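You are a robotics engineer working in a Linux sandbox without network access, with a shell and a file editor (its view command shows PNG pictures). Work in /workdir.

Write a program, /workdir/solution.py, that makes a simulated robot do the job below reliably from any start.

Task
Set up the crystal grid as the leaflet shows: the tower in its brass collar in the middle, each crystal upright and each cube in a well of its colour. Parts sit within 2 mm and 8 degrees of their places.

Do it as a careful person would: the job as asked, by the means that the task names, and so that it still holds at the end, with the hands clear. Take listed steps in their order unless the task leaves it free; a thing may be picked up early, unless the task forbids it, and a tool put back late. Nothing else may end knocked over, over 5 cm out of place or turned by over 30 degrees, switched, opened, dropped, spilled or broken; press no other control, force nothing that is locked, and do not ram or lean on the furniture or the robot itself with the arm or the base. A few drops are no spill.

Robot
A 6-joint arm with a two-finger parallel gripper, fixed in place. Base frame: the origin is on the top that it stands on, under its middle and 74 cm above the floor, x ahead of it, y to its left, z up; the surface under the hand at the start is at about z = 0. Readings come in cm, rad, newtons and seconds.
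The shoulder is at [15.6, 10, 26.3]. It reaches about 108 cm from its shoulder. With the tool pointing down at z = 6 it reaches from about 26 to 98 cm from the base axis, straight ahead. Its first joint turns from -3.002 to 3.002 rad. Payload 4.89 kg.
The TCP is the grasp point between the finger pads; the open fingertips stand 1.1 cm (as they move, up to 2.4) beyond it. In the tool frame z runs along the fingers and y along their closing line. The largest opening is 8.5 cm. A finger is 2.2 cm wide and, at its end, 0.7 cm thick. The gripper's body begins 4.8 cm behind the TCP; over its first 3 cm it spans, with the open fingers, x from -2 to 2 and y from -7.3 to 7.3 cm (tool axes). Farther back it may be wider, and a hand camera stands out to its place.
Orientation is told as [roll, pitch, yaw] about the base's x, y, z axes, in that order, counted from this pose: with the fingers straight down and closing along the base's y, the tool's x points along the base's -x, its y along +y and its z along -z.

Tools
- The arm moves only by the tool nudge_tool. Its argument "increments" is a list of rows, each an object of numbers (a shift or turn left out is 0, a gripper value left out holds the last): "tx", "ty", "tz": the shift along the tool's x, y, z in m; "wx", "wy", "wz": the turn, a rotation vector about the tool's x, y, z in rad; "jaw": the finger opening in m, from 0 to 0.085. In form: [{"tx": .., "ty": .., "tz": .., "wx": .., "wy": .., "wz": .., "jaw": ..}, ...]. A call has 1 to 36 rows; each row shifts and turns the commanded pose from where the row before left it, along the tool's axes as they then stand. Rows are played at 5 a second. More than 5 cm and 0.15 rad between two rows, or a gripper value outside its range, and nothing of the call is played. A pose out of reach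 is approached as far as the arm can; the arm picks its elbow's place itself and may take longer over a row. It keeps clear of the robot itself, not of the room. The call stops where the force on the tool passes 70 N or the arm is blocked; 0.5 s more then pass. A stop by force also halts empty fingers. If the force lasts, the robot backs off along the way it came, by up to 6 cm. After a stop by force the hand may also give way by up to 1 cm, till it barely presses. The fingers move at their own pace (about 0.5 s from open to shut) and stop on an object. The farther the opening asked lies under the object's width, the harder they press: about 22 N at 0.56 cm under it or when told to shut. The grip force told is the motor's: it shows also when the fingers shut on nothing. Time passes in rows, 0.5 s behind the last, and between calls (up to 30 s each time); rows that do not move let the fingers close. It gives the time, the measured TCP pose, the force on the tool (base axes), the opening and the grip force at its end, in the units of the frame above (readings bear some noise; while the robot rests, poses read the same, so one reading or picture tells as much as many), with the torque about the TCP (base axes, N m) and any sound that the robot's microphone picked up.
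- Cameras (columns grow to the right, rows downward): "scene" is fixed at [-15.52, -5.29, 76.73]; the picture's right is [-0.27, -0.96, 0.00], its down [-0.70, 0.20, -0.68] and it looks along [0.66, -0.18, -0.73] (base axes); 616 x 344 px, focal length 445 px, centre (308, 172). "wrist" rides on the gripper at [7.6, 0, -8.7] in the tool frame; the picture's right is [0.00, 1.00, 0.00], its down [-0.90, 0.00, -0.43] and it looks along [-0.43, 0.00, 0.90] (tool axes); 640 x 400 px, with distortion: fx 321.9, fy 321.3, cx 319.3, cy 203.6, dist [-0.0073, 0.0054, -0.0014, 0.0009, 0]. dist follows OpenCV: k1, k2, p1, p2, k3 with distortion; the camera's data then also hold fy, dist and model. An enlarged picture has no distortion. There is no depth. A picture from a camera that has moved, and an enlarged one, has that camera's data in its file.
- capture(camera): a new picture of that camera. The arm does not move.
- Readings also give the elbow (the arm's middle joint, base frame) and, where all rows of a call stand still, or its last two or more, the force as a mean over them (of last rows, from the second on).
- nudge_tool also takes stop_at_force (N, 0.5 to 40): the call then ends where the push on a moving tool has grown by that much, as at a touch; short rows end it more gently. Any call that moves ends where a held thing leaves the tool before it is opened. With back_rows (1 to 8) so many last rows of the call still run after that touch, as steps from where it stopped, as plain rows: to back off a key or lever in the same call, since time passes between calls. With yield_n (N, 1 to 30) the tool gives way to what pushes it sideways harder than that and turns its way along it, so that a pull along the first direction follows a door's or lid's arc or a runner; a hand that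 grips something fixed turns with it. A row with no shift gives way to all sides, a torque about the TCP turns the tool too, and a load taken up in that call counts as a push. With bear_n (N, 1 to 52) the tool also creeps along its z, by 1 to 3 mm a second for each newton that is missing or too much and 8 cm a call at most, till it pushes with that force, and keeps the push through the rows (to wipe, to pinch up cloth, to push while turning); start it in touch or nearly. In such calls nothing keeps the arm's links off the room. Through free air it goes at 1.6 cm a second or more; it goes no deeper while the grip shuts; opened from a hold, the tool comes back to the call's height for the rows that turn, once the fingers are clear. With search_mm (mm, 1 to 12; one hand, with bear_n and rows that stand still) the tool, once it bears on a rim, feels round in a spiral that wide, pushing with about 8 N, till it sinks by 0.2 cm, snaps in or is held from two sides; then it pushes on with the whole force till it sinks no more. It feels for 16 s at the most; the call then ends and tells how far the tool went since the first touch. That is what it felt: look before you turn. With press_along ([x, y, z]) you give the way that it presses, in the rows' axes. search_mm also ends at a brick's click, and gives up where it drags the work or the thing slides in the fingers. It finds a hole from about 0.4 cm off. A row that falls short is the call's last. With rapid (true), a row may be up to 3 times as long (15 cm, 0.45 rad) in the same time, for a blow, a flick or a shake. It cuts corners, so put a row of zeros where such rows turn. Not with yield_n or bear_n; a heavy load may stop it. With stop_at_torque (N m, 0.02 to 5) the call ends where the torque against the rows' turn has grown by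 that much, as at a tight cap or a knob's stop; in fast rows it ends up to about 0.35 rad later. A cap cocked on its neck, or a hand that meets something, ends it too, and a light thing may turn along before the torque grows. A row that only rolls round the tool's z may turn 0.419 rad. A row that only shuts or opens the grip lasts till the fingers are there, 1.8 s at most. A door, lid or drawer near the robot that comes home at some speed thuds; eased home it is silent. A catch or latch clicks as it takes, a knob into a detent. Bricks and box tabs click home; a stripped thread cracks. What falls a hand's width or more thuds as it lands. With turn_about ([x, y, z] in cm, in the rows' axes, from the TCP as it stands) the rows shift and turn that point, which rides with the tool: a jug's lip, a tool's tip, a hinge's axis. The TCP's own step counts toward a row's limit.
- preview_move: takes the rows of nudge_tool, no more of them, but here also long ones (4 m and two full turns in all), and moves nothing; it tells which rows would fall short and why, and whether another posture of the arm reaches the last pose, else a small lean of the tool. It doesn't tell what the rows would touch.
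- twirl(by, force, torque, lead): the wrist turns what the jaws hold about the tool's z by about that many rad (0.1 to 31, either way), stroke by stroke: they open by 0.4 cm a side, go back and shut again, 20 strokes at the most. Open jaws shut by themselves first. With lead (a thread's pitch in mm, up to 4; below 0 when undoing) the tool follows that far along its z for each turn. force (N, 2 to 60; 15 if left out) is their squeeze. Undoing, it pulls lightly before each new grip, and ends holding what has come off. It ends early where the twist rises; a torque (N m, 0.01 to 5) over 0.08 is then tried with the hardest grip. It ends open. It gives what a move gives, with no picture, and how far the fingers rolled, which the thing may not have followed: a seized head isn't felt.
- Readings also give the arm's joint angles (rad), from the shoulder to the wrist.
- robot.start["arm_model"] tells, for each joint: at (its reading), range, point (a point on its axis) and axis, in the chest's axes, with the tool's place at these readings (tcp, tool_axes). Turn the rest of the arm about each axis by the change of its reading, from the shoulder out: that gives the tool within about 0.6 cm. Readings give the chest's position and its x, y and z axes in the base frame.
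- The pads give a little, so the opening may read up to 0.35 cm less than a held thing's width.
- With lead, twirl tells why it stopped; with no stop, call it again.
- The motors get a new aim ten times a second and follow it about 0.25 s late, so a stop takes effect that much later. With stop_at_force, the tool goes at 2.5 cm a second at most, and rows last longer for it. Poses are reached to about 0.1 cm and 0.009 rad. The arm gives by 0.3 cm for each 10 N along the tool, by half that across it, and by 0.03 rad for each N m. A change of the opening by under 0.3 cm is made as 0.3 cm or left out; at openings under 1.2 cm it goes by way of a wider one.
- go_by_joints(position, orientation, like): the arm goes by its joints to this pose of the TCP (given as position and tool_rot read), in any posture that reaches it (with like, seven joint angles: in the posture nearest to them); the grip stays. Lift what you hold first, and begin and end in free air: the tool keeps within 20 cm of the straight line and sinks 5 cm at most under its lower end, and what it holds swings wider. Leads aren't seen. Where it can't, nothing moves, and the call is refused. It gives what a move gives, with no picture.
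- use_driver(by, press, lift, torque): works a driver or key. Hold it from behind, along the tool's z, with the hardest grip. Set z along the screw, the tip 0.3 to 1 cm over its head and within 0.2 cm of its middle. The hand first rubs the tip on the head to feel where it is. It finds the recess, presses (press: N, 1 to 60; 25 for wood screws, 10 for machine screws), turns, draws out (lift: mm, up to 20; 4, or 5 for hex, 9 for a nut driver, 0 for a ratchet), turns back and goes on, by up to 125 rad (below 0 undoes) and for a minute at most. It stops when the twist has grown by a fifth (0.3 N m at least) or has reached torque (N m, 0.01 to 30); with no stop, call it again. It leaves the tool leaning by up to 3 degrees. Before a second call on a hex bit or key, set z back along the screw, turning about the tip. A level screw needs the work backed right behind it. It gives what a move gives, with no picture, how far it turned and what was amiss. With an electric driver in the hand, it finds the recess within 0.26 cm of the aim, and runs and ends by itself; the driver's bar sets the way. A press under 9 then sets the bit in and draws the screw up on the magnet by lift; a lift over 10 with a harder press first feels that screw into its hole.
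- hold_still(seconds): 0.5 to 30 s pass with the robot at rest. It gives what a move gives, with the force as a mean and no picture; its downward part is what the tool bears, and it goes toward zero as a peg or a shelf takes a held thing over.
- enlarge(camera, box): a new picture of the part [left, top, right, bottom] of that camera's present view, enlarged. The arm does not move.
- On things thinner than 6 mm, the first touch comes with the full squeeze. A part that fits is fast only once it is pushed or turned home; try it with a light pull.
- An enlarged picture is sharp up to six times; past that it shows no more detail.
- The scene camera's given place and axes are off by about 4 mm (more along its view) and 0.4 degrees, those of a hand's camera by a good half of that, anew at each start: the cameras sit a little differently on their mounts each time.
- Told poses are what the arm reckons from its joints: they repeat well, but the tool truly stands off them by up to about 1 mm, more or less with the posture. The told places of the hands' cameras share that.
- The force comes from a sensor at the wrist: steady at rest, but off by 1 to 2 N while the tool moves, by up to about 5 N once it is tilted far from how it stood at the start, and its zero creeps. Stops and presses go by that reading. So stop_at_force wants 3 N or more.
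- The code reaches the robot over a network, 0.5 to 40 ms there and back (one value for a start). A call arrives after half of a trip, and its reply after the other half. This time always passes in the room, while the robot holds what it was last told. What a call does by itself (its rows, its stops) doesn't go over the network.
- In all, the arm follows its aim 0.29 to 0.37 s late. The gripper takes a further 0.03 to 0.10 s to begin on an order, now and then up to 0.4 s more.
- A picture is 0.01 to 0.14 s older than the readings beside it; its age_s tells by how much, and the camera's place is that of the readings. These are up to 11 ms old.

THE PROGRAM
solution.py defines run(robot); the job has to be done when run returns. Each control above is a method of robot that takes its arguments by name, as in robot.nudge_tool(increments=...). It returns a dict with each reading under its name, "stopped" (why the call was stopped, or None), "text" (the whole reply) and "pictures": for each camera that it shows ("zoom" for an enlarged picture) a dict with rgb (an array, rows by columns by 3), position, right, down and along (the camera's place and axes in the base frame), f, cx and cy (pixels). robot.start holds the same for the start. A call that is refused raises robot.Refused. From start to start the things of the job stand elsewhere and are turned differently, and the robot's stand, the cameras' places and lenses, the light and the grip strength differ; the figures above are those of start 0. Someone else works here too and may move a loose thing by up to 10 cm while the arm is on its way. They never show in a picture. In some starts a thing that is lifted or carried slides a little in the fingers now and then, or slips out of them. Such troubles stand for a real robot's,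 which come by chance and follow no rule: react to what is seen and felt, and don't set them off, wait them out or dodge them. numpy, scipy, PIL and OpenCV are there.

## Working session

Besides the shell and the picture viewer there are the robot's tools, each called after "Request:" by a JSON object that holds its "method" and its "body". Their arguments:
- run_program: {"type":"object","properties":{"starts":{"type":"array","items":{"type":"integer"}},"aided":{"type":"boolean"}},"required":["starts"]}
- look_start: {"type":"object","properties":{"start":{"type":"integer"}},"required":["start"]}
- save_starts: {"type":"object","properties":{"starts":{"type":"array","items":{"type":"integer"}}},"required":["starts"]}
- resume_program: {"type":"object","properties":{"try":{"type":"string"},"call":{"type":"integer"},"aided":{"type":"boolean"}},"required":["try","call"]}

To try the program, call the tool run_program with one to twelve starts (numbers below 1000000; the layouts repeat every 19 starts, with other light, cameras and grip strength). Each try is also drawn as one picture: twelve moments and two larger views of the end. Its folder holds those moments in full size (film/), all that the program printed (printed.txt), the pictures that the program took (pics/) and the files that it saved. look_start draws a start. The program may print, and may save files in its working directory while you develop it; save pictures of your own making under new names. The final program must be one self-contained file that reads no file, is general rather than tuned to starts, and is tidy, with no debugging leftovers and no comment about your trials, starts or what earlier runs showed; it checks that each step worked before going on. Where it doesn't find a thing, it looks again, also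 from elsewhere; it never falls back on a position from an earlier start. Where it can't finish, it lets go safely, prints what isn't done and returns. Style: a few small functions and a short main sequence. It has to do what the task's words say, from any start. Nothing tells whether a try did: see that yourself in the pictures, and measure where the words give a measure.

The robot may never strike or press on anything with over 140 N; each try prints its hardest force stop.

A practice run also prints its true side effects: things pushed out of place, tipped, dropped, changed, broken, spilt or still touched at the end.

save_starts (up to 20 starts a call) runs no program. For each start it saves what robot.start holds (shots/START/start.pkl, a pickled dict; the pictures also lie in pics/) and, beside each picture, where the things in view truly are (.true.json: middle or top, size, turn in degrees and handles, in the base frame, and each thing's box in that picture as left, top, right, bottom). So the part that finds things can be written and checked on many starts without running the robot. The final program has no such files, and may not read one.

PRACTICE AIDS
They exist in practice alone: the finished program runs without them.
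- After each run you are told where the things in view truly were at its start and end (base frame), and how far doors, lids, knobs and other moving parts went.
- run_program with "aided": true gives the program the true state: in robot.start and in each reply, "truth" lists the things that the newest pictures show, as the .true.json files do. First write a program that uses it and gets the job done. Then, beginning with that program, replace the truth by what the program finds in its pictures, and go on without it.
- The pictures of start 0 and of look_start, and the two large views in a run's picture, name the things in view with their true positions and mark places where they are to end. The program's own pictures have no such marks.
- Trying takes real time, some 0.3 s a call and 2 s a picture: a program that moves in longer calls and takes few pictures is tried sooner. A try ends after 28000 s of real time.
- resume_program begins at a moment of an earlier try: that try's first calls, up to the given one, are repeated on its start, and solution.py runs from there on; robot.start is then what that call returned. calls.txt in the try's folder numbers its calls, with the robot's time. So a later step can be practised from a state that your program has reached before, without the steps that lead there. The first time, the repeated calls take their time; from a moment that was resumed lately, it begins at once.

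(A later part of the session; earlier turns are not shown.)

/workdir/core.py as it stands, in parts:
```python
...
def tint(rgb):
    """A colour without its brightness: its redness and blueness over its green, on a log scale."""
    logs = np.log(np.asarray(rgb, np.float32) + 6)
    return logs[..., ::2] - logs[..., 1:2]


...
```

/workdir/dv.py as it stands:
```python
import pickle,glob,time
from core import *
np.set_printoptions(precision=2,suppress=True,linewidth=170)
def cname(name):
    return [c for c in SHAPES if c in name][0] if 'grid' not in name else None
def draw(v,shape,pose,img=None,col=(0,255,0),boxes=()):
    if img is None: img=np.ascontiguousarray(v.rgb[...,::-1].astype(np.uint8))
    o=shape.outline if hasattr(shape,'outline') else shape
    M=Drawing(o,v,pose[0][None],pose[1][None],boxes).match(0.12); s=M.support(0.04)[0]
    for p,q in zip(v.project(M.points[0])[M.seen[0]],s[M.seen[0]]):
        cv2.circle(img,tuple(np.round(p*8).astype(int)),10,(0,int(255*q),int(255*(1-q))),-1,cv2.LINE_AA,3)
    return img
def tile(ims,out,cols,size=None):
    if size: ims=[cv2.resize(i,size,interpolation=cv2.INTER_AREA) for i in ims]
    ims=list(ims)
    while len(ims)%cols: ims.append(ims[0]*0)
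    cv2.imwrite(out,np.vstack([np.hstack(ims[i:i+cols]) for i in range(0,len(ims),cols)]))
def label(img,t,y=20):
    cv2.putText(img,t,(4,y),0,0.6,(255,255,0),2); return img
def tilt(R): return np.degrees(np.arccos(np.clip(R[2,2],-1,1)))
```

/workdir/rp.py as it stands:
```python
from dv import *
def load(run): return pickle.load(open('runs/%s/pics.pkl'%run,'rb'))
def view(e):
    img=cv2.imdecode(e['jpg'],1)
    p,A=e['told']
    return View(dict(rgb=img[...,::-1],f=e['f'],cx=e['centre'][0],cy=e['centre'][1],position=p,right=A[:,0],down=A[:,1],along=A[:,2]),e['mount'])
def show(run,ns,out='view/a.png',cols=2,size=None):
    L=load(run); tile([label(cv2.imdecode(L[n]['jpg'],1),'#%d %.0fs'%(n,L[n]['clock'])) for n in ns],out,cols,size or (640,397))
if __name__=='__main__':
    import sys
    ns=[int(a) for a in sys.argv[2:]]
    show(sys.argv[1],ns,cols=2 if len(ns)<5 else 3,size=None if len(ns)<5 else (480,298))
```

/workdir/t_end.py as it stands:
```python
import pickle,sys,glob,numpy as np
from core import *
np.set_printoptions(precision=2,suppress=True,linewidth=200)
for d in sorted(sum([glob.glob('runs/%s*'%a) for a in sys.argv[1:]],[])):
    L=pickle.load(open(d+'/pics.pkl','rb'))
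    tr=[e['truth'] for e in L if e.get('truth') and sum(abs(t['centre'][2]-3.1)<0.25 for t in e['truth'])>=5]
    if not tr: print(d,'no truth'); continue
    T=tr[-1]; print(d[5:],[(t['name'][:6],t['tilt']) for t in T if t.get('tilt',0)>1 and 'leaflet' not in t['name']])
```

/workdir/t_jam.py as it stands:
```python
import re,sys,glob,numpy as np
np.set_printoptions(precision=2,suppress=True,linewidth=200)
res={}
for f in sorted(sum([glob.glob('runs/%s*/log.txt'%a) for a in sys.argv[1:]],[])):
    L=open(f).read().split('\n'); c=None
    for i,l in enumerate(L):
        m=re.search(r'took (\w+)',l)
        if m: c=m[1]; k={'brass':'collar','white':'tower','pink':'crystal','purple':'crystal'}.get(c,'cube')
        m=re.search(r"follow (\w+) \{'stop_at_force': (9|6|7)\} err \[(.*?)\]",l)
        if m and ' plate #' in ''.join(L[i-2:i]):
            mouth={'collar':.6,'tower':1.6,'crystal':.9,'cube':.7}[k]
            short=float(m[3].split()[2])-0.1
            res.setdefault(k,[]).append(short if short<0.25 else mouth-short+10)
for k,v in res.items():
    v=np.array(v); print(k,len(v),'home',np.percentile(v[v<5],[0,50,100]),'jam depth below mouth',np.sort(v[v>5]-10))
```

Request:
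{"method": "run_program", "body": {"starts": [23,29,36,41,44,45,47,50,51,53,40,43], "aided": true}}

```text
start 23: the program ran to its end; ended at 441 s after 466 calls; force stops 0; side effects: none; picture: runs/022_start23/film.png
truly, at the start (base frame, cm): brass collar middle [34.7, -18.9, 1.4], turned -137.0 degrees; white quartz tower middle [86.1, 32.5, 5.1], turned 24.0 degrees; purple crystal point middle [48.0, -8.3, 3.4], turned 153.0 degrees; pink crystal point middle [40.5, -13.1, 3.4], turned -33.0 degrees; purple crystal point middle [74.5, 42.9, 3.4], turned 21.0 degrees; pink crystal point middle [72.1, 23.3, 3.4], turned 125.0 degrees; purple crystal point middle [63.4, 33.5, 3.4], turned -136.0 degrees; pink crystal point middle [42.6, -9.2, 3.4], turned -100.0 degrees; red stone cube middle [34.8, -8.8, 2.0], turned -2.0 degrees; orange stone cube middle [77.3, 26.4, 2.0], turned -121.0 degrees; yellow stone cube middle [75.0, 32.5, 2.0], turned -122.0 degrees; green stone cube middle [62.6, 29.3, 2.0], turned -51.0 degrees; teal stone cube middle [40.0, 5.2, 2.0], turned -111.0 degrees; blue stone cube middle [34.8, 0.6, 2.0], turned -100.0 degrees; crystal grid leaflet middle [75.2, -7.3, 13.3], turned -135.0 degrees
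truly, at the end (base frame, cm): brass collar middle [58.3, 10.3, 2.9], turned -75.0 degrees; white quartz tower middle [58.4, 10.3, 6.3], turned -15.0 degrees; purple crystal point middle [54.1, 6.0, 4.3], turned 167.0 degrees; pink crystal point middle [62.6, 14.5, 4.3], turned -14.0 degrees; purple crystal point middle [64.2, 8.7, 4.3], turned -15.0 degrees; pink crystal point middle [52.6, 11.8, 4.3], turned 106.0 degrees; purple crystal point middle [56.8, 16.0, 4.3], turned -134.0 degrees; pink crystal point middle [59.9, 4.4, 4.3], turned -74.0 degrees; red stone cube middle [55.8, 0.7, 3.1], turned -14.0 degrees; orange stone cube middle [65.3, 3.3, 3.1], turned 45.0 degrees; yellow stone cube middle [67.9, 12.8, 3.1], turned -165.0 degrees; green stone cube middle [60.9, 19.8, 3.1], turned -15.0 degrees; teal stone cube middle [51.3, 17.2, 3.1], turned -135.0 degrees; blue stone cube middle [48.8, 7.6, 3.1], turned -75.0 degrees; crystal grid plate middle [58.3, 10.3, 1.8], turned -135.0 degrees; crystal grid board middle [58.3, 10.3, 0.5], turned -135.0 degrees
All parts sit in their wells.
sim 441 real 703 cpu 36 pics 180 troubles 3 spots 3

start 29: the program ran to its end; ended at 392 s after 409 calls; force stops 0; side effects: none; picture: runs/022_start29/film.png
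truly, at the start (base frame, cm): brass collar middle [36.3, -21.7, 1.7], turned -106.0 degrees; white quartz tower middle [58.6, 19.4, 5.1], turned -53.0 degrees; purple crystal point middle [42.2, -17.0, 3.4], turned -133.0 degrees; pink crystal point middle [21.6, -30.6, 1.0], turned -30.0 degrees; purple crystal point middle [68.7, 17.0, 3.4], turned 148.0 degrees; pink crystal point middle [60.5, 13.1, 3.4], turned 140.0 degrees; purple crystal point middle [77.0, 18.9, 3.4], turned -78.0 degrees; pink crystal point middle [26.6, -20.9, 3.4], turned -80.0 degrees; red stone cube middle [22.8, -18.5, 2.0], turned -155.0 degrees; orange stone cube middle [56.3, 14.4, 2.0], turned -144.0 degrees; yellow stone cube middle [62.6, 23.1, 2.0], turned -137.0 degrees; green stone cube middle [68.7, 24.9, 2.0], turned 83.0 degrees; teal stone cube middle [33.0, -8.9, 2.0], turned -111.0 degrees; blue stone cube middle [27.7, -13.6, 2.0], turned -100.0 degrees
truly, at the end (base frame, cm): brass collar middle [51.3, -3.9, 2.9], turned -68.0 degrees; white quartz tower middle [51.3, -3.9, 6.3], turned -67.0 degrees; purple crystal point middle [57.1, -5.5, 4.3], turned -135.0 degrees; pink crystal point middle [45.4, -2.3, 4.3], turned -14.0 degrees; purple crystal point middle [49.7, 1.9, 4.3], turned 104.0 degrees; pink crystal point middle [52.9, -9.7, 4.3], turned 104.0 degrees; purple crystal point middle [47.0, -8.1, 4.3], turned -135.0 degrees; pink crystal point middle [55.5, 0.3, 4.3], turned -15.0 degrees; red stone cube middle [48.7, -13.5, 3.1], turned 164.0 degrees; orange stone cube middle [58.3, -10.9, 3.1], turned -135.0 degrees; yellow stone cube middle [60.9, -1.3, 3.1], turned -165.0 degrees; green stone cube middle [53.9, 5.6, 3.1], turned 75.0 degrees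; teal stone cube middle [44.3, 3.1, 3.1], turned -135.0 degrees; blue stone cube middle [41.7, -6.5, 3.1], turned -75.0 degrees; crystal grid plate middle [51.3, -3.9, 1.8], turned -135.0 degrees; crystal grid board middle [51.3, -3.9, 0.5], turned -135.0 degrees
All parts sit in their wells.
sim 388 real 635 cpu 32 pics 163 troubles 1 spots 2

start 36: the program ran to its end; ended at 435 s after 449 calls; force stops 0; side effects: none; picture: runs/022_start36/film.png
truly, at the start (base frame, cm): brass collar middle [19.5, -37.0, 1.7], turned -180.0 degrees; white quartz tower middle [82.1, -36.7, 5.1], turned -17.0 degrees; purple crystal point middle [28.2, -37.6, 3.4], turned -127.0 degrees; pink crystal point middle [25.6, -30.2, 3.4], turned 111.0 degrees; purple crystal point middle [83.7, -21.7, 3.4], turned 104.0 degrees; pink crystal point middle [69.6, -35.7, 3.4], turned -76.0 degrees; purple crystal point middle [78.8, -27.7, 3.4], turned 138.0 degrees; pink crystal point middle [14.0, -30.5, 3.4], turned -18.0 degrees; red stone cube middle [9.9, -35.7, 1.1], turned 61.0 degrees; orange stone cube middle [67.8, -23.4, 2.0], turned 143.0 degrees; yellow stone cube middle [72.0, -24.2, 2.0], turned -178.0 degrees; green stone cube middle [87.1, -29.5, 1.1], turned 161.0 degrees; teal stone cube middle [30.1, -21.1, 2.0], turned -44.0 degrees; blue stone cube middle [21.0, -30.4, 2.0], turned -107.0 degrees; crystal grid plate middle [48.5, -34.0, 1.8], turned -180.0 degrees; crystal grid board middle [48.5, -34.0, 0.5], turned -180.0 degrees
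truly, at the end (base frame, cm): brass collar middle [48.5, -34.0, 2.9], turned -119.0 degrees; white quartz tower middle [48.5, -34.0, 6.3], turned -59.0 degrees; purple crystal point middle [42.5, -34.0, 4.3], turned -119.0 degrees; pink crystal point middle [45.5, -39.2, 4.3], turned 120.0 degrees; purple crystal point middle [51.5, -39.2, 4.3], turned 62.0 degrees; pink crystal point middle [54.6, -34.0, 4.3], turned -61.0 degrees; purple crystal point middle [51.5, -28.8, 4.3], turned 118.0 degrees; pink crystal point middle [45.5, -28.8, 4.3], turned 1.0 degrees; red stone cube middle [40.0, -38.9, 3.1], turned 120.0 degrees; orange stone cube middle [48.5, -43.9, 3.1], turned 90.0 degrees; yellow stone cube middle [57.1, -39.0, 3.1], turned 149.0 degrees; green stone cube middle [57.1, -29.1, 3.1], turned 30.0 degrees; teal stone cube middle [48.6, -24.1, 3.1], turned 0.0 degrees; blue stone cube middle [40.0, -29.1, 3.1], turned -120.0 degrees; crystal grid plate middle [48.5, -34.0, 1.8], turned -180.0 degrees; crystal grid board middle [48.5, -34.0, 0.5], turned -180.0 degrees
All parts sit in their wells.
sim 432 real 697 cpu 36 pics 175 troubles 1 spots 4

start 41: the program ran to its end; ended at 320 s after 356 calls; force stops 0; side effects: none; picture: runs/022_start41/film.png
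truly, at the start (base frame, cm): brass collar middle [12.0, -41.9, 1.7], turned -1.0 degrees; white quartz tower middle [69.6, -36.5, 5.1], turned -148.0 degrees; purple crystal point middle [22.9, -44.9, 3.4], turned -167.0 degrees; pink crystal point middle [18.3, -43.3, 3.4], turned 67.0 degrees; purple crystal point middle [80.7, -37.2, 2.5], turned -156.0 degrees; pink crystal point middle [63.5, -40.3, 3.4], turned 30.0 degrees; purple crystal point middle [76.0, -34.4, 3.4], turned -163.0 degrees; pink crystal point middle [6.3, -35.6, 2.5], turned -4.0 degrees; red stone cube middle [15.2, -27.3, 2.0], turned -124.0 degrees; orange stone cube middle [59.3, -28.2, 2.0], turned 114.0 degrees; yellow stone cube middle [70.4, -30.4, 2.0], turned -68.0 degrees; green stone cube middle [78.1, -29.1, 2.0], turned -49.0 degrees; teal stone cube middle [24.4, -28.1, 2.0], turned 10.0 degrees; blue stone cube middle [20.0, -29.2, 2.0], turned -145.0 degrees; crystal grid plate middle [43.5, -39.0, 1.8], turned -180.0 degrees; crystal grid board middle [43.5, -39.0, 0.5], turned -180.0 degrees
truly, at the end (base frame, cm): brass collar middle [43.5, -39.1, 2.9], turned 60.0 degrees; white quartz tower middle [43.5, -39.0, 6.3], turned -180.0 degrees; purple crystal point middle [46.5, -33.8, 4.3], turned -121.0 degrees; pink crystal point middle [49.5, -39.0, 4.3], turned 119.0 degrees; purple crystal point middle [46.5, -44.2, 4.3], turned -180.0 degrees; pink crystal point middle [40.5, -44.2, 4.3], turned 1.0 degrees; purple crystal point middle [37.5, -39.1, 4.3], turned 180.0 degrees; pink crystal point middle [40.5, -33.9, 4.3], turned 119.0 degrees; red stone cube middle [34.9, -43.9, 3.1], turned -60.0 degrees; orange stone cube middle [43.5, -48.9, 3.1],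 turned 89.0 degrees; yellow stone cube middle [52.1, -44.0, 3.1], turned -120.0 degrees; green stone cube middle [52.1, -34.1, 3.1], turned -61.0 degrees; teal stone cube middle [43.5, -29.1, 3.1], turned 0.0 degrees; blue stone cube middle [34.9, -34.0, 3.1], turned -119.0 degrees; crystal grid plate middle [43.5, -39.0, 1.8], turned -180.0 degrees; crystal grid board middle [43.5, -39.0, 0.5], turned -180.0 degrees
All parts sit in their wells.
sim 317 real 540 cpu 27 pics 145 troubles 0 spots 0

start 44: the program ran to its end; ended at 486 s after 492 calls; force stops 0; side effects: none; picture: runs/022_start44/film.png
truly, at the start (base frame, cm): brass collar middle [42.0, -25.5, 1.7], turned -90.0 degrees; white quartz tower middle [32.2, 30.1, 5.1], turned 60.0 degrees; purple crystal point middle [42.2, -14.2, 3.4], turned -4.0 degrees; pink crystal point middle [39.9, -20.3, 3.4], turned -62.0 degrees; purple crystal point middle [38.3, 32.8, 3.4], turned -34.0 degrees; pink crystal point middle [39.1, 20.3, 3.4], turned 138.0 degrees; purple crystal point middle [40.3, 26.7, 3.4], turned 106.0 degrees; pink crystal point middle [40.3, -30.5, 3.4], turned 9.0 degrees; red stone cube middle [35.4, -22.7, 2.0], turned -170.0 degrees; orange stone cube middle [24.5, 27.6, 1.1], turned -82.0 degrees; green stone cube middle [41.9, 38.0, 2.0], turned 88.0 degrees; teal stone cube middle [30.8, -20.4, 2.0], turned -53.0 degrees; blue stone cube middle [23.7, -24.4, 1.1], turned -59.0 degrees; crystal grid leaflet middle [63.0, 3.5, 13.3], turned -90.0 degrees; crystal grid plate middle [39.0, 3.5, 1.8], turned -90.0 degrees; crystal grid board middle [39.0, 3.5, 0.5], turned -90.0 degrees
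truly, at the end (base frame, cm): brass collar middle [39.1, 3.5, 2.9], turned -30.0 degrees; white quartz tower middle [39.1, 3.5, 6.3], turned 30.0 degrees; purple crystal point middle [44.2, 6.5, 4.3], turned 27.0 degrees; pink crystal point middle [39.0, 9.5, 4.3], turned -30.0 degrees; purple crystal point middle [33.8, 6.5, 4.3], turned -31.0 degrees; pink crystal point middle [44.2, 0.5, 4.3], turned 90.0 degrees; purple crystal point middle [39.0, -2.5, 4.3], turned 32.0 degrees; pink crystal point middle [33.8, 0.4, 4.3], turned 30.0 degrees; red stone cube middle [44.0, -5.1, 3.1], turned -150.0 degrees; orange stone cube middle [48.9, 3.5, 3.1], turned 179.0 degrees; yellow stone cube middle [44.0, 12.1, 3.1], turned 60.0 degrees; green stone cube middle [34.0, 12.1, 3.1], turned 31.0 degrees; teal stone cube middle [29.1, 3.5, 3.1], turned 1.0 degrees; blue stone cube middle [34.1, -5.1, 3.1], turned -120.0 degrees; crystal grid plate middle [39.0, 3.5, 1.8], turned -90.0 degrees; crystal grid board middle [39.0, 3.5, 0.5], turned -90.0 degrees
All parts sit in their wells.
sim 482 real 807 cpu 55 pics 198 troubles 0 spots 6

start 45: the program ran to its end; ended at 406 s after 440 calls; force stops 0; side effects: none; picture: runs/022_start45/film.png
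truly, at the start (base frame, cm): brass collar middle [30.7, -24.4, 1.7], turned 6.0 degrees; white quartz tower middle [78.0, -33.9, 5.1], turned -7.0 degrees; purple crystal point middle [32.1, -31.5, 3.4], turned -135.0 degrees; pink crystal point middle [25.1, -31.6, 3.4], turned -122.0 degrees; purple crystal point middle [72.3, -36.9, 3.4], turned -66.0 degrees; pink crystal point middle [65.6, -29.4, 3.4], turned -9.0 degrees; purple crystal point middle [85.7, -32.6, 2.5], turned 79.0 degrees; pink crystal point middle [19.1, -25.6, 3.4], turned 30.0 degrees; red stone cube middle [17.0, -34.4, 2.0], turned -75.0 degrees; orange stone cube middle [68.3, -21.9, 2.0], turned 83.0 degrees; yellow stone cube middle [74.8, -25.6, 2.0], turned -118.0 degrees; green stone cube middle [82.0, -26.5, 2.0], turned -90.0 degrees; teal stone cube middle [9.8, -38.7, 1.1], turned 10.0 degrees; blue stone cube middle [13.8, -29.8, 2.0], turned 172.0 degrees; crystal grid plate middle [48.5, -34.0, 1.8], turned -180.0 degrees; crystal grid board middle [48.5, -34.0, 0.5], turned -180.0 degrees
truly, at the end (base frame, cm): brass collar middle [48.5, -34.0, 2.9], turned 0.0 degrees; white quartz tower middle [48.5, -34.0, 6.3], turned 0.0 degrees; purple crystal point middle [51.5, -39.2, 4.3], turned -120.0 degrees; pink crystal point middle [45.5, -39.2, 4.3], turned -119.0 degrees; purple crystal point middle [51.5, -28.8, 4.3], turned -60.0 degrees; pink crystal point middle [45.5, -28.8, 4.3], turned 1.0 degrees; purple crystal point middle [42.6, -34.0, 4.3], turned 61.0 degrees; pink crystal point middle [54.5, -34.0, 4.3], turned 61.0 degrees; red stone cube middle [39.9, -38.9, 3.1], turned -61.0 degrees; orange stone cube middle [48.6, -43.9, 3.1], turned 90.0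 degrees; yellow stone cube middle [57.1, -38.9, 3.1], turned -120.0 degrees; green stone cube middle [57.1, -29.0, 3.1], turned -60.0 degrees; teal stone cube middle [48.5, -24.1, 3.1], turned 90.0 degrees; blue stone cube middle [40.0, -29.1, 3.1], turned -120.0 degrees; crystal grid plate middle [48.5, -34.0, 1.8], turned -180.0 degrees; crystal grid board middle [48.5, -34.0, 0.5], turned -180.0 degrees
All parts sit in their wells.
sim 403 real 695 cpu 43 pics 176 troubles 3 spots 5

start 47: the program ran to its end; ended at 413 s after 438 calls; force stops 0; side effects: none; picture: runs/022_start47/film.png
truly, at the start (base frame, cm): brass collar middle [29.3, -30.1, 1.7], turned -135.0 degrees; white quartz tower middle [66.8, 17.6, 5.1], turned -19.0 degrees; purple crystal point middle [30.6, -17.9, 3.4], turned -8.0 degrees; pink crystal point middle [33.5, -26.2, 3.4], turned 151.0 degrees; purple crystal point middle [62.9, 24.0, 3.4], turned 119.0 degrees; pink crystal point middle [65.1, 6.0, 3.4], turned -27.0 degrees; purple crystal point middle [57.4, 19.7, 3.4], turned 52.0 degrees; pink crystal point middle [25.3, -33.8, 3.4], turned -169.0 degrees; red stone cube middle [16.2, -31.0, 1.1], turned -113.0 degrees; orange stone cube middle [52.8, 10.9, 2.0], turned -144.0 degrees; yellow stone cube middle [68.0, 11.5, 2.0], turned -148.0 degrees; green stone cube middle [74.1, 21.2, 1.1], turned 168.0 degrees; teal stone cube middle [26.8, -20.3, 2.0], turned -47.0 degrees; blue stone cube middle [22.8, -17.7, 2.0], turned 93.0 degrees
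truly, at the end (base frame, cm): brass collar middle [47.8, -7.4, 2.9], turned -76.0 degrees; white quartz tower middle [47.8, -7.4, 6.3], turned -76.0 degrees; purple crystal point middle [46.2, -1.6, 4.3], turned 44.0 degrees; pink crystal point middle [51.9, -3.2, 4.3], turned 165.0 degrees; purple crystal point middle [53.6, -8.9, 4.3], turned 104.0 degrees; pink crystal point middle [41.9, -5.9, 4.3], turned -74.0 degrees; purple crystal point middle [43.5, -11.7, 4.3], turned -15.0 degrees; pink crystal point middle [49.3, -13.2, 4.3], turned -77.0 degrees; red stone cube middle [45.2, -17.0, 3.1], turned -15.0 degrees; orange stone cube middle [54.7, -14.4, 3.1], turned -134.0 degrees; yellow stone cube middle [57.3, -4.9, 3.1], turned -165.0 degrees; green stone cube middle [50.3, 2.2, 3.1], turned 164.0 degrees; teal stone cube middle [40.7, -0.5, 3.1], turned -45.0 degrees; blue stone cube middle [38.1, -10.0, 3.1], turned -164.0 degrees; crystal grid plate middle [47.7, -7.4, 1.8], turned -135.0 degrees; crystal grid board middle [47.7, -7.4, 0.5], turned -135.0 degrees
All parts sit in their wells.
sim 409 real 684 cpu 42 pics 175 troubles 0 spots 4

start 50: the program ran to its end; ended at 343 s after 376 calls; force stops 0; side effects: none; picture: runs/022_start50/film.png
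truly, at the start (base frame, cm): brass collar middle [21.5, -36.7, 1.7], turned -62.0 degrees; white quartz tower middle [77.5, -37.0, 5.1], turned 180.0 degrees; purple crystal point middle [29.4, -32.6, 3.4], turned -142.0 degrees; pink crystal point middle [13.7, -38.0, 3.4], turned -41.0 degrees; purple crystal point middle [80.5, -30.5, 3.4], turned -146.0 degrees; pink crystal point middle [68.8, -31.4, 3.4], turned -113.0 degrees; purple crystal point middle [72.8, -37.1, 3.4], turned 13.0 degrees; pink crystal point middle [22.3, -30.2, 3.4], turned -101.0 degrees; red stone cube middle [16.2, -28.1, 2.0], turned -167.0 degrees; orange stone cube middle [76.9, -23.0, 2.0], turned -129.0 degrees; yellow stone cube middle [83.4, -35.4, 2.0], turned 16.0 degrees; green stone cube middle [82.5, -24.7, 2.0], turned -113.0 degrees; teal stone cube middle [29.9, -22.3, 2.0], turned -51.0 degrees; blue stone cube middle [11.3, -28.6, 1.6], turned 136.0 degrees; crystal grid leaflet middle [48.5, -58.0, 13.3], turned 180.0 degrees; crystal grid plate middle [48.5, -34.0, 1.8], turned 180.0 degrees
truly, at the end (base frame, cm): brass collar middle [48.5, -34.1, 2.9], turned 0.0 degrees; white quartz tower middle [48.4, -34.1, 6.3], turned 180.0 degrees; purple crystal point middle [51.5, -28.8, 4.3], turned -120.0 degrees; pink crystal point middle [45.5, -28.8, 4.3], turned 0.0 degrees; purple crystal point middle [51.5, -39.2, 4.3], turned -122.0 degrees; pink crystal point middle [54.5, -34.0, 4.3], turned -118.0 degrees; purple crystal point middle [42.5, -34.0, 4.3], turned 0.0 degrees; pink crystal point middle [45.5, -39.2, 4.3], turned -59.0 degrees; red stone cube middle [39.9, -39.0, 3.1], turned -150.0 degrees; orange stone cube middle [48.5, -43.9, 3.1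], turned -180.0 degrees; yellow stone cube middle [57.1, -39.0, 3.1], turned -30.0 degrees; green stone cube middle [57.0, -29.1, 3.1], turned -149.0 degrees; teal stone cube middle [48.5, -24.1, 3.1], turned 0.0 degrees; blue stone cube middle [39.9, -29.1, 3.1], turned -120.0 degrees; crystal grid plate middle [48.5, -34.0, 1.8], turned 180.0 degrees; crystal grid board middle [48.5, -34.0, 0.5], turned 180.0 degrees
All parts sit in their wells.
sim 340 real 577 cpu 31 pics 153 troubles 0 spots 1

start 51: the program ran to its end; ended at 494 s after 490 calls; force stops 0; side effects: none; picture: runs/022_start51/film.png
truly, at the start (base frame, cm): brass collar middle [42.0, -45.5, 1.7], turned -90.0 degrees; white quartz tower middle [42.3, 16.0, 5.1], turned -71.0 degrees; purple crystal point middle [36.0, -35.5, 3.4], turned -90.0 degrees; pink crystal point middle [43.4, -39.0, 3.4], turned -55.0 degrees; purple crystal point middle [30.9, 15.3, 3.4], turned 113.0 degrees; pink crystal point middle [33.1, 1.5, 3.4], turned -120.0 degrees; purple crystal point middle [36.0, 20.8, 2.5], turned -72.0 degrees; pink crystal point middle [27.3, -36.1, 3.4], turned -47.0 degrees; red stone cube middle [32.6, -42.6, 2.0], turned 168.0 degrees; orange stone cube middle [36.7, 10.0, 2.0], turned -5.0 degrees; yellow stone cube middle [32.8, 8.8, 2.0], turned -124.0 degrees; green stone cube middle [26.4, 8.0, 2.0], turned 23.0 degrees; teal stone cube middle [36.8, -40.8, 2.0], turned -165.0 degrees; blue stone cube middle [38.9, -55.0, 1.1], turned -13.0 degrees
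truly, at the end (base frame, cm): brass collar middle [39.1, -16.5, 2.9], turned -90.0 degrees; white quartz tower middle [39.1, -16.5, 6.3], turned -149.0 degrees; purple crystal point middle [39.0, -22.5, 4.3], turned -90.0 degrees; pink crystal point middle [39.0, -10.5, 4.3], turned -30.0 degrees; purple crystal point middle [44.2, -13.5, 4.3], turned 90.0 degrees; pink crystal point middle [44.3, -19.5, 4.3], turned -150.0 degrees; purple crystal point middle [33.8, -13.5, 4.3], turned -148.0 degrees; pink crystal point middle [33.8, -19.5, 4.3], turned -29.0 degrees; red stone cube middle [44.0, -25.1, 3.1], turned -150.0 degrees; orange stone cube middle [48.9, -16.5, 3.1], turned 0.0 degrees; yellow stone cube middle [44.0, -7.9, 3.1], turned 150.0 degrees; green stone cube middle [34.1, -7.9, 3.1], turned 30.0 degrees; teal stone cube middle [29.1, -16.5, 3.1], turned -180.0 degrees; blue stone cube middle [34.1, -25.1, 3.1], turned -30.0 degrees; crystal grid plate middle [39.0, -16.5, 1.8], turned -90.0 degrees; crystal grid board middle [39.0, -16.5, 0.5], turned -90.0 degrees
All parts sit in their wells.
sim 493 real 800 cpu 42 pics 192 troubles 2 spots 4

start 53: the program ran to its end; ended at 334 s after 361 calls; force stops 0; side effects: none; picture: runs/022_start53/film.png
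truly, at the start (base frame, cm): brass collar middle [20.8, -36.7, 1.7], turned 154.0 degrees; white quartz tower middle [74.4, -30.4, 5.1], turned 105.0 degrees; purple crystal point middle [32.1, -32.7, 3.4], turned 97.0 degrees; pink crystal point middle [13.6, -35.0, 3.4], turned -63.0 degrees; purple crystal point middle [83.3, -23.6, 3.4], turned -163.0 degrees; pink crystal point middle [69.0, -29.3, 3.4], turned 57.0 degrees; purple crystal point middle [78.2, -23.8, 3.4], turned 124.0 degrees; pink crystal point middle [20.0, -28.0, 3.4], turned -24.0 degrees; red stone cube middle [24.9, -28.5, 2.0], turned 163.0 degrees; orange stone cube middle [65.0, -24.6, 2.0], turned 171.0 degrees; yellow stone cube middle [76.5, -34.8, 2.0], turned 86.0 degrees; green stone cube middle [83.9, -34.6, 2.0], turned -151.0 degrees; teal stone cube middle [32.0, -24.6, 2.0], turned -156.0 degrees; blue stone cube middle [19.5, -23.1, 2.0], turned 125.0 degrees; crystal grid plate middle [48.5, -34.0, 1.8], turned -180.0 degrees; crystal grid board middle [48.5, -34.0, 0.5], turned -180.0 degrees
truly, at the end (base frame, cm): brass collar middle [48.5, -34.0, 2.9], turned -180.0 degrees; white quartz tower middle [48.5, -34.0, 6.3], turned 60.0 degrees; purple crystal point middle [51.5, -39.2, 4.3], turned 121.0 degrees; pink crystal point middle [45.5, -39.2, 4.3], turned 3.0 degrees; purple crystal point middle [42.5, -34.0, 4.3], turned -180.0 degrees; pink crystal point middle [54.5, -34.0, 4.3], turned 60.0 degrees; purple crystal point middle [51.5, -28.8, 4.3], turned 120.0 degrees; pink crystal point middle [45.5, -28.8, 4.3], turned 1.0 degrees; red stone cube middle [39.9, -38.9, 3.1], turned -150.0 degrees; orange stone cube middle [48.5, -43.9, 3.1], turned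 -180.0 degrees; yellow stone cube middle [57.1, -39.0, 3.1], turned 60.0 degrees; green stone cube middle [57.1, -29.0, 3.1], turned -150.0 degrees; teal stone cube middle [48.6, -24.1, 3.1], turned -180.0 degrees; blue stone cube middle [39.9, -29.1, 3.1], turned 149.0 degrees; crystal grid plate middle [48.5, -34.0, 1.8], turned -180.0 degrees; crystal grid board middle [48.5, -34.0, 0.5], turned -180.0 degrees
All parts sit in their wells.
sim 331 real 571 cpu 27 pics 146 troubles 0 spots 0

start 40: the program ran to its end; ended at 413 s after 435 calls; force stops 0; side effects: none; picture: runs/022_start40/film.png
truly, at the start (base frame, cm): brass collar middle [19.5, -37.0, 1.7], turned -180.0 degrees; white quartz tower middle [89.9, -33.9, 1.6], turned 94.0 degrees; pink crystal point middle [26.0, -36.2, 3.4], turned 106.0 degrees; purple crystal point middle [74.3, -34.0, 3.4], turned -177.0 degrees; pink crystal point middle [65.5, -32.3, 3.4], turned 124.0 degrees; purple crystal point middle [82.8, -21.1, 3.4], turned 38.0 degrees; pink crystal point middle [25.4, -25.1, 3.4], turned -155.0 degrees; red stone cube middle [10.7, -29.8, 1.1], turned 100.0 degrees; orange stone cube middle [75.8, -26.0, 2.0], turned -113.0 degrees; yellow stone cube middle [74.9, -21.7, 2.0], turned 140.0 degrees; green stone cube middle [83.4, -25.4, 2.0], turned -172.0 degrees; teal stone cube middle [32.0, -24.6, 2.0], turned -156.0 degrees; blue stone cube middle [19.2, -25.8, 2.0], turned 61.0 degrees; crystal grid plate middle [48.5, -34.0, 1.8], turned -180.0 degrees; crystal grid board middle [48.5, -34.0, 0.5], turned -180.0 degrees; crystal grid leaflet middle [48.5, -58.0, 13.3], turned -180.0 degrees
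truly, at the end (base frame, cm): brass collar middle [48.5, -34.0, 2.9], turned -120.0 degrees; white quartz tower middle [48.4, -34.0, 6.3], turned 120.0 degrees; purple crystal point middle [51.5, -28.8, 4.3], turned -59.0 degrees; pink crystal point middle [45.5, -39.2, 4.3], turned 121.0 degrees; purple crystal point middle [51.5, -39.2, 4.3], turned 179.0 degrees; pink crystal point middle [54.5, -34.0, 4.3], turned 120.0 degrees; purple crystal point middle [42.5, -34.0, 4.3], turned 1.0 degrees; pink crystal point middle [45.5, -28.8, 4.3], turned -120.0 degrees; red stone cube middle [40.0, -38.9, 3.1], turned 30.0 degrees; orange stone cube middle [48.6, -43.9, 3.1], turned -180.0 degrees; yellow stone cube middle [57.0, -39.0, 3.1], turned 150.0 degrees; green stone cube middle [57.0, -29.0, 3.1], turned -150.0 degrees; teal stone cube middle [48.5, -24.0, 3.1], turned 180.0 degrees; blue stone cube middle [39.9, -29.0, 3.1], turned 61.0 degrees; crystal grid plate middle [48.5, -34.0, 1.8], turned -180.0 degrees; crystal grid board middle [48.5, -34.0, 0.5], turned -180.0 degrees
All parts sit in their wells.
sim 410 real 706 cpu 33 pics 169 troubles 0 spots 4

start 43: the program ran to its end; ended at 413 s after 431 calls; force stops 0; side effects: none; picture: runs/022_start43/film.png
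truly, at the start (base frame, cm): brass collar middle [19.5, -37.0, 1.7], turned -180.0 degrees; white quartz tower middle [73.1, -37.3, 5.1], turned 154.0 degrees; purple crystal point middle [31.4, -35.3, 3.4], turned -15.0 degrees; pink crystal point middle [18.2, -26.5, 3.4], turned 89.0 degrees; purple crystal point middle [81.5, -17.9, 1.0], turned 0.0 degrees; pink crystal point middle [65.0, -34.8, 3.4], turned 179.0 degrees; purple crystal point middle [72.5, -29.0, 3.4], turned 123.0 degrees; pink crystal point middle [9.5, -30.5, 1.0], turned 113.0 degrees; red stone cube middle [25.9, -37.4, 2.0], turned -142.0 degrees; orange stone cube middle [64.6, -21.7, 2.0], turned -164.0 degrees; yellow stone cube middle [78.3, -37.6, 2.0], turned -111.0 degrees; green stone cube middle [82.8, -35.4, 2.0], turned 39.0 degrees; teal stone cube middle [30.7, -20.1, 1.7], turned 137.0 degrees; blue stone cube middle [20.4, -21.5, 2.0], turned 71.0 degrees; crystal grid leaflet middle [48.5, -58.0, 13.3], turned -180.0 degrees
truly, at the end (base frame, cm): brass collar middle [48.5, -34.0, 2.9], turned -120.0 degrees; white quartz tower middle [48.4, -34.0, 6.3], turned 120.0 degrees; purple crystal point middle [42.5, -34.0, 4.3], turned 0.0 degrees; pink crystal point middle [45.5, -28.8, 4.3], turned -179.0 degrees; purple crystal point middle [51.5, -39.2, 4.3], turned -1.0 degrees; pink crystal point middle [54.5, -34.0, 4.3], turned -180.0 degrees; purple crystal point middle [51.5, -28.8, 4.3], turned 121.0 degrees; pink crystal point middle [45.5, -39.2, 4.3], turned 60.0 degrees; red stone cube middle [39.9, -39.0, 3.1], turned -150.0 degrees; orange stone cube middle [48.5, -43.9, 3.1], turned 180.0 degrees; yellow stone cube middle [57.1, -38.9, 3.1],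 turned -120.0 degrees; green stone cube middle [57.0, -29.0, 3.1], turned 29.0 degrees; teal stone cube middle [48.5, -24.1, 3.1], turned -90.0 degrees; blue stone cube middle [39.9, -29.0, 3.1], turned 60.0 degrees; crystal grid plate middle [48.5, -34.0, 1.8], turned -180.0 degrees; crystal grid board middle [48.5, -34.0, 0.5], turned -180.0 degrees
All parts sit in their wells.
sim 410 real 661 cpu 35 pics 169 troubles 0 spots 4
```

```bash
cd /workdir && cp core.py good_022.py; cat > tr.sh <<'E'
# compact trouble report
for f in runs/$1*/log.txt; do
  if grep -q "TROUBLE\|Traceback" $f; then echo "== $f"; grep -B${2:-2} -A${3:-5} "TROUBLE" $f | grep -v "scan #\|follow \|plate #" | cut -c1-${4:-150}; fi
done
grep -c "seat #[0-9]* [a-z]* -1" runs/$1*/log.txt | grep -v ":0"
E
sh tr.sh 022; python t_jam.py 022; python t_end.py 022 | grep -v "\[\]"
```

```text
== runs/022_start23/log.txt
  80.9    STOP stopped in row 5: the held thing left the tool; the commande [67.28 15.62 12.26] F [ 0.2  0.  -0.4] w 0.0
  80.9 TROUBLE the part is no longer in the fingers
  88.4   look_at [67. 16.  1.] True [74.37 19.75 27.78] y30 t12 top[-0.2 -0.1 -1. ]
  88.4    id #39 pink [71.3 22.4  2.4] -> pink [71.67 22.43  3.36] y4 t0 4.9:10/0.87
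  88.4 PLAN purple [48.09 -8.27  3.35] y33 t0 well [54.2  6.   4.2] cost 0.1/0.0 pick [48.09 -8.27  4.49] y3 t0 place [54.19  5.98  5.38] y15 t0 open 
  92.0    id #41 purple [48.1 -8.3  3.3] -> purple [48.04 -8.35  3.35] y32 t0 4.9:9/0.88
--
 267.6    STOP stopped in row 8: the held thing left the tool; the commande [67.96  8.37 11.83] F [ 0.1  0.2 -0.7] w 0.0
 267.6 TROUBLE the part is no longer in the fingers
 276.9   look_at [68.  8.  1.] True [63.9   1.23 27.81] y-120 t11
 276.9       truth orange stone cube [72.2, 11.8, 2.0] tilt 90
 276.9    id #101 orange [72.3 12.   2.4] -> orange [72.3  11.87  1.99] y31 t90 top[0.9 0.4 0. ] 2.2:10/0.84
 276.9 PLAN blue [34.87  0.54  2.01] y80 t0 well [48.9  7.6  3.1] cost 1.4/0.5 pick [35.19  0.48  4.46] y170 t12 top[-0.2  0.  -1. ] place [49.19  7.6
--
 361.8    id #130 orange [79.6 20.2  2. ] -> orange [79.59 20.2   2.02] y-64 t90 top[ 0.1  1.  -0. ] 2.2:8/0.93
 361.8 TROUBLE the part does not lie as it did
 363.3 PLAN orange [79.59 20.2   2.02] y116 t90 top[-0.1 -1.   0. ] SPOT [78.2 24.4  2. ] cost 1.9/0.0 pick [79.59 20.2   3.9 ] y-98 t0 place [78.18 2
 365.1    id #132 orange [79.6 20.2  2. ] -> orange [79.59 20.21  2.02] y-90 t90 top[ 0.1  1.  -0. ] 2.2:8/0.93
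 371.2    grip #133 True [ 0.06 -0.    0.  ] [-0.    0.02  0.09] ev 5.9 sh 0.68 w 2.2
== runs/022_start29/log.txt
  40.9    STOP stopped in row 11: the held thing left the tool; the command [51.3  -4.   12.67] F [0.8 0.1 1. ] w 0.92
  40.9 TROUBLE the part is no longer in the fingers
  49.2   look_at [51. -4.  3.] True [55.71 -2.82 22.32] y15 t12 top[-0.2 -0.1 -1. ]
  49.2    seat #25 brass 1 [ 0.05  0.06 -0.  ] [  0.05   0.02 -53.94] ev 21.0 sh 0.63 alt 9.3
  53.9   look_at [51. -4.  3.] True [47.29 -1.61 22.31] y150 t11
== runs/022_start36/log.txt
 262.9 TROUBLE the fingers did not shut on the part
 270.0   look_at [ 21. -30.   1.] True [ 20.84 -22.28  27.7 ] y90 t12 top[-0.  -0.2 -1. ]
 270.0    id #101 blue [ 27.2 -35.4   2.4] -> blue [ 27.21 -35.52   2.01] y69 t0 2.2:9/0.93
 270.0 PLAN blue [ 27.21 -35.52   2.01] y69 t0 well [ 39.9 -29.1   3.1] cost 0.3/0.0 pick [ 27.21 -35.52   4.29] y69 t0 place [ 39.89 -29.07   5.38] y
 272.4    id #103 blue [ 27.2 -35.5   2. ] -> blue [ 27.21 -35.52   2.02] y70 t0 2.2:8/0.94
== runs/022_start45/log.txt
  33.4    STOP stopped in row 4: the held thing left the tool; the commande [ 48.54 -33.99   6.73] F [-0.1  0.2  0.2] w 1.63
  33.4 TROUBLE the part is no longer in the fingers
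  39.4   look_at [ 49. -34.   3.] True [ 52.95 -34.99  22.27] y-15 t11
  39.4    seat #24 brass 1 [ 0.01 -0.    0.01] [  0.13  -0.13 -60.55] ev 21.0 sh 0.65 alt 7.7
  43.0   look_at [ 49. -34.   3.] True [ 49.75 -29.53  22.36] y75 t11
--
 290.7    id #114 white [ 23.5 -38.8   2.4] -> None None 8.4:-2/0.16 1.6:-4/0.07 4.9:-1/0.08 2.2:-2/0.04
 290.7 TROUBLE the part does not lie as it did
 298.1   look_at [ 12. -38.   1.] True [ 10.12 -40.13  28.91] y-135 t0
 298.1    id #116 teal [  9.8 -38.5   1.5] -> teal [  9.85 -38.6    1.11] y-144 t90 top[ 1.   0.2 -0. ] 2.2:9/0.90
 298.1 PLAN teal [  9.85 -38.6    1.11] y-144 t90 top[-1.  -0.2  0. ] SPOT [ 22.6 -42.    2. ] cost 3.5/0.5 pick [ 10.18 -38.55   3.16] y-170 t12 top[
 300.9    id #118 teal [  9.9 -38.6   1.1] -> None None 2.2:8/0.92 1.6:0/0.34 8.4:2/0.46 4.9:3/0.53
--
 300.9    id #120 white [ 23.2 -38.8   2.4] -> None None 8.4:-1/0.14 1.6:-4/0.07 4.9:-1/0.05 2.2:-2/0.04
 300.9 TROUBLE the part does not lie as it did
 310.4   look_at [ 12. -38.   1.] True [ 14.12 -30.27  27.76] y75 t12 top[-0.1 -0.2 -1. ]
 310.4    id #122 teal [  9.9 -38.6   1.5] -> teal [  9.9  -38.66   1.11] y100 t90 top[1.  0.2 0. ] 2.2:9/0.90
 310.4 PLAN teal [  9.9  -38.66   1.11] y0 t90 top[-1.  -0.2 -0. ] SPOT [ 22.6 -42.    2. ] cost 3.6/0.5 pick [ 10.23 -38.61   3.16] y10 t12 top[-0.2 
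 314.0    id #124 teal [  9.9 -38.7   1.1] -> teal [  9.8  -38.59   1.12] y-11 t90 top[1.  0.2 0. ] 2.2:9/0.93
== runs/022_start51/log.txt
 249.5 TROUBLE the fingers did not shut on the part
 257.3   look_at [33.  9.  1.] True [25.16 11.17 27.73] y165 t12 top[ 0.2 -0.  -1. ]
 257.3    id #95 yellow [30.2 16.3  2.4] -> yellow [30.23 16.39  2.01] y38 t0 2.2:10/0.92
 257.3    id #96 white [17.7  5.5  1.5] -> None None 8.4:-3/0.22 1.6:-5/0.18 4.9:-1/0.22 2.2:-0/0.33
 257.3 PLAN orange [36.82 10.01  2.01] y85 t0 well [ 49.  -16.6   3.1] cost 0.2/0.0 pick [36.82 10.01  4.29] y175 t0 place [ 49.01 -16.55   5.39] y180
--
 311.8    STOP stopped in row 11: the held thing left the tool; the command [32.93 -4.95 12.11] F [-2.3  1.1  1.5] w 0.0
 311.8 TROUBLE the part is no longer in the fingers
 318.3   look_at [33. -5.  1.] True [35.09  3.   27.77] y75 t12 top[-0.1 -0.2 -1. ]
 318.3       truth green stone cube [32.9, -2.6, 2.0] tilt 90
 318.3    id #115 green [33.1 -2.6  2.4] -> green [33.04 -2.61  2.  ] y56 t90 top[ 0.8 -0.6 -0. ] 2.2:9/0.82
 318.3 PLAN yellow [30.23 16.39  2.01] y38 t0 well [44.1 -8.   3.1] cost 1.4/0.5 pick [30.44 16.13  4.46] y128 t12 top[-0.1  0.2 -1. ] place [43.94 -8
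runs/022_start51/log.txt:1
collar 10 home [-0.03 -0.01  0.25] jam depth below mouth [0.2]
tower 12 home [-0.07 -0.02  0.06] jam depth below mouth [0.2  0.2  0.23 0.27 0.34]
crystal 73 home [-0.14 -0.02  0.1 ] jam depth below mouth [0.07 0.16 0.17 0.19 0.19 0.19 0.19 0.24 0.24 0.25 0.25 0.25 0.27 0.27 0.28 0.28]
cube 72 home [-0.15 -0.02  0.1 ] jam depth below mouth [0.08 0.14 0.14 0.16 0.16 0.17 0.17 0.19 0.21 0.21 0.22 0.23 0.23 0.25 0.32 0.34 0.36]
022_start23 [('orange', 180)]
022_start51 [('green ', 180)]
```

```bash
cd /workdir && grep "PLAN orange" runs/022_start23/log.txt | cut -c1-100; grep "PLAN green" runs/022_start51/log.txt | cut -c1-100; grep -B3 -A6 "seat #[0-9]* [a-z]* -1" runs/022_start51/log.txt | cut -c1-130 | head -12; python rp.py 022_start45 113 118 124 23
```

```text
 257.5 PLAN orange [77.37 26.36  2.  ] y59 t0 well [65.4  3.2  3.1] cost 0.1/0.0 pick [77.37 26.36  
 339.1 PLAN orange [72.3  11.87  1.99] y31 t90 top[0.9 0.4 0. ] SPOT [79.6 20.2  2. ] cost 4.8/1.6 p
 359.5 PLAN orange [79.6  20.19  2.01] y82 t0 well [65.4  3.3  3.1] cost 0.2/0.0 pick [79.6  20.19  
 363.3 PLAN orange [79.59 20.2   2.02] y116 t90 top[-0.1 -1.   0. ] SPOT [78.2 24.4  2. ] cost 1.9/0
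 380.9 PLAN orange [78.19 24.46  2.02] y-138 t90 top[-0.1 -1.  -0. ] SPOT [78.2 24.4  2. ] cost 4.4/
 401.7 PLAN orange [78.22 24.35  2.01] y120 t0 well [65.4  3.3  3.1] cost 0.2/0.0 pick [78.22 24.35 
 299.7 PLAN green [26.56  8.06  2.01] y23 t0 well [34.2 -7.9  3.1] cost 3.1/1.0 pick [27.15  8.31  4
 406.0 PLAN green [33.04 -2.61  2.  ] y56 t90 top[-0.8  0.6  0. ] SPOT [39.2  7.5  2. ] cost 3.7/0.5
 428.5 PLAN green [39.26  7.5   2.  ] y26 t90 top[-0.4  0.9  0. ] SPOT [39.2  7.5  2. ] cost 4.7/1.9
 449.6 PLAN green [39.2   7.43  1.98] y-0 t0 well [34.2 -7.9  3.1] cost 1.3/0.5 pick [39.53  7.43  4
  87.9    plate #39 True [-0.02  0.01  0.02] 0.001 sh 0.94
  92.2    follow True {'stop_at_force': 7} err [ 0.04 -0.02  0.11] F [-0.1 -0.4  1.7] w 2.02
  92.2   insert True
  95.9    seat #41 pink -1 [0.06 0.08 0.  ] [ 0.   -0.07  0.24] ev 5.1 sh 0.76 alt 6.5
  98.6   look_at [ 39. -17.   3.] True [ 35.87 -19.73  22.33] y-135 t12 top[ 0.1  0.1 -1. ]
  98.6    plate #42 True [ 0.02 -0.03  0.  ] 0.000 sh 0.92
  98.6    seat #43 pink 1 [0.01 0.05 0.  ] [-0.01  0.    0.29] ev 8.3 sh 0.89 alt 3.7
 101.5   look_at [ 39. -17.   3.] True [ 40.36 -21.01  22.32] y-75 t12 top[-0.1  0.2 -1. ]
 101.5    plate #44 True [ 0.01  0.   -0.01] 0.000 sh 0.90
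 101.5    seat #45 pink 1 [0.01 0.03 0.  ] [-0.04 -0.    0.33] ev 7.2 sh 0.87 alt 3.0
```

View /workdir/view/a.png

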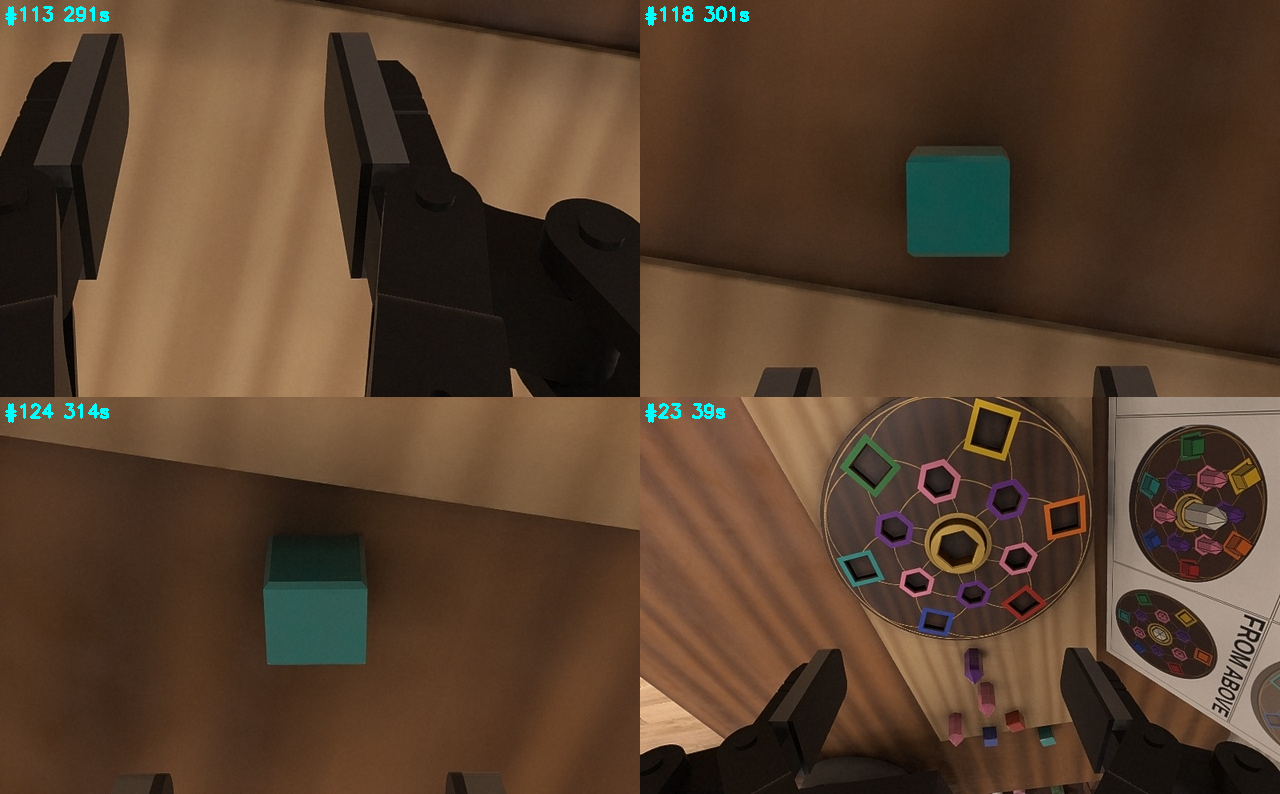

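```bash
cd /workdir && sed -n '/339.1 PLAN/,/401.7 PLAN/p' runs/022_start23/log.txt | grep -v "scan\|follow" | cut -c1-250; python - <<'E'
from rp import *
e=load('022_start45')[118]; v=view(e)
print(v.rgb[230:260,300:340].mean((0,1)), tint(v.rgb[230:260,300:340].mean((0,1)))-e['cast'], e['cast'])
E
```

```text
 339.1 PLAN orange [72.3  11.87  1.99] y31 t90 top[0.9 0.4 0. ] SPOT [79.6 20.2  2. ] cost 4.8/1.6 pick [72.89 12.12  4.65] y-158 t24 top[-0.4 -0.2 -0.9] place [79.68 20.79  4.65] y-98 t24 top[-0.1 -0.4 -0.9] open 3.8000000000000003
 342.3    id #124 orange [72.3 11.9  2. ] -> orange [72.31 11.83  2.01] y-145 t90 top[ 0.9  0.4 -0. ] 2.2:7/0.92
 348.4    grip #125 True [ 0.05 -0.08  0.02] [ 0.03  0.07 -0.18] ev 4.8 sh 0.78 w 2.2
 348.4   took orange w 2.2
 351.6    hand #126 True [-0.01 -0.01  0.09] [-0.17 -0.06  0.17] ev 4.2 sh 0.76 w 2.2
 355.9    STOP stopped in row 12: the force on the tool changed by as much  [79.63 20.97  4.64] F [0.5 0.8 0.5] w 2.2
 359.5    id #128 orange [79.6 20.2  1.9] -> orange [79.6  20.19  2.01] y-8 t0 2.2:6/0.93
 359.5 PLAN orange [79.6  20.19  2.01] y82 t0 well [65.4  3.3  3.1] cost 0.2/0.0 pick [79.6  20.19  4.29] y-98 t0 place [65.42  3.25  5.42] y-135 t0 open 3.8000000000000003
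 361.8    id #130 orange [79.6 20.2  2. ] -> orange [79.59 20.2   2.02] y-64 t90 top[ 0.1  1.  -0. ] 2.2:8/0.93
 361.8 TROUBLE the part does not lie as it did
 363.3 PLAN orange [79.59 20.2   2.02] y116 t90 top[-0.1 -1.   0. ] SPOT [78.2 24.4  2. ] cost 1.9/0.0 pick [79.59 20.2   3.9 ] y-98 t0 place [78.18 24.4   3.88] y-98 t0 open 3.8000000000000003
 365.1    id #132 orange [79.6 20.2  2. ] -> orange [79.59 20.21  2.02] y-90 t90 top[ 0.1  1.  -0. ] 2.2:8/0.93
 371.2    grip #133 True [ 0.06 -0.    0.  ] [-0.    0.02  0.09] ev 5.9 sh 0.68 w 2.2
 371.2   took orange w 2.2
 373.2    hand #134 True [-0.02 -0.01  0.05] [0.08 0.07 0.01] ev 6.3 sh 0.69 w 2.2
 377.2    STOP stopped in row 11: the force on the tool changed by as much  [78.19 24.45  3.83] F [0.3 0.2 0.3] w 2.2
 380.9    id #136 orange [78.2 24.4  2. ] -> orange [78.19 24.46  2.02] y42 t90 top[0.1 1.  0. ] 2.2:7/0.93
 380.9 PLAN orange [78.19 24.46  2.02] y-138 t90 top[-0.1 -1.  -0. ] SPOT [78.2 24.4  2. ] cost 4.4/1.9 pick [78.01 23.    3.7 ] y-97 t35 top[ 0.1  0.6 -0.8] place [77.34 25.85  3.47] y-60 t55 top[ 0.4 -0.7 -0.6] open 3.8000000000000003
 383.5    id #138 orange [78.2 24.5  2. ] -> orange [78.2  24.54  2.01] y-7 t90 top[-0.1 -1.  -0. ] 2.2:10/0.93
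 389.9    grip #139 True [-0.07 -0.03  0.05] [-0.17 -0.17 -0.23] ev 6.8 sh 0.77 w 2.2
 389.9   took orange w 2.2
 394.0       truth orange stone cube [78.2, 24.4, 6.1] tilt 180
 394.0    hand #140 True [ 0.28  0.   -0.17] [-0.54  0.1   0.4 ] ev 5.1 sh 0.60 w 2.2
 398.0    STOP stopped in row 10: the force on the tool changed by as much  [77.36 25.84  3.33] F [2.8 2.2 1.5] w 2.2
 401.7    id #142 orange [78.2 24.4  2.1] -> orange [78.22 24.35  2.01] y30 t0 2.2:10/0.94
 401.7 PLAN orange [78.22 24.35  2.01] y120 t0 well [65.4  3.3  3.1] cost 0.2/0.0 pick [78.22 24.35  4.28] y-60 t0 place [65.42  3.25  5.42] y-45 t0 open 3.8000000000000003
[24.7  70.69 63.27] [-0.92 -0.15] [0.01 0.04]
```

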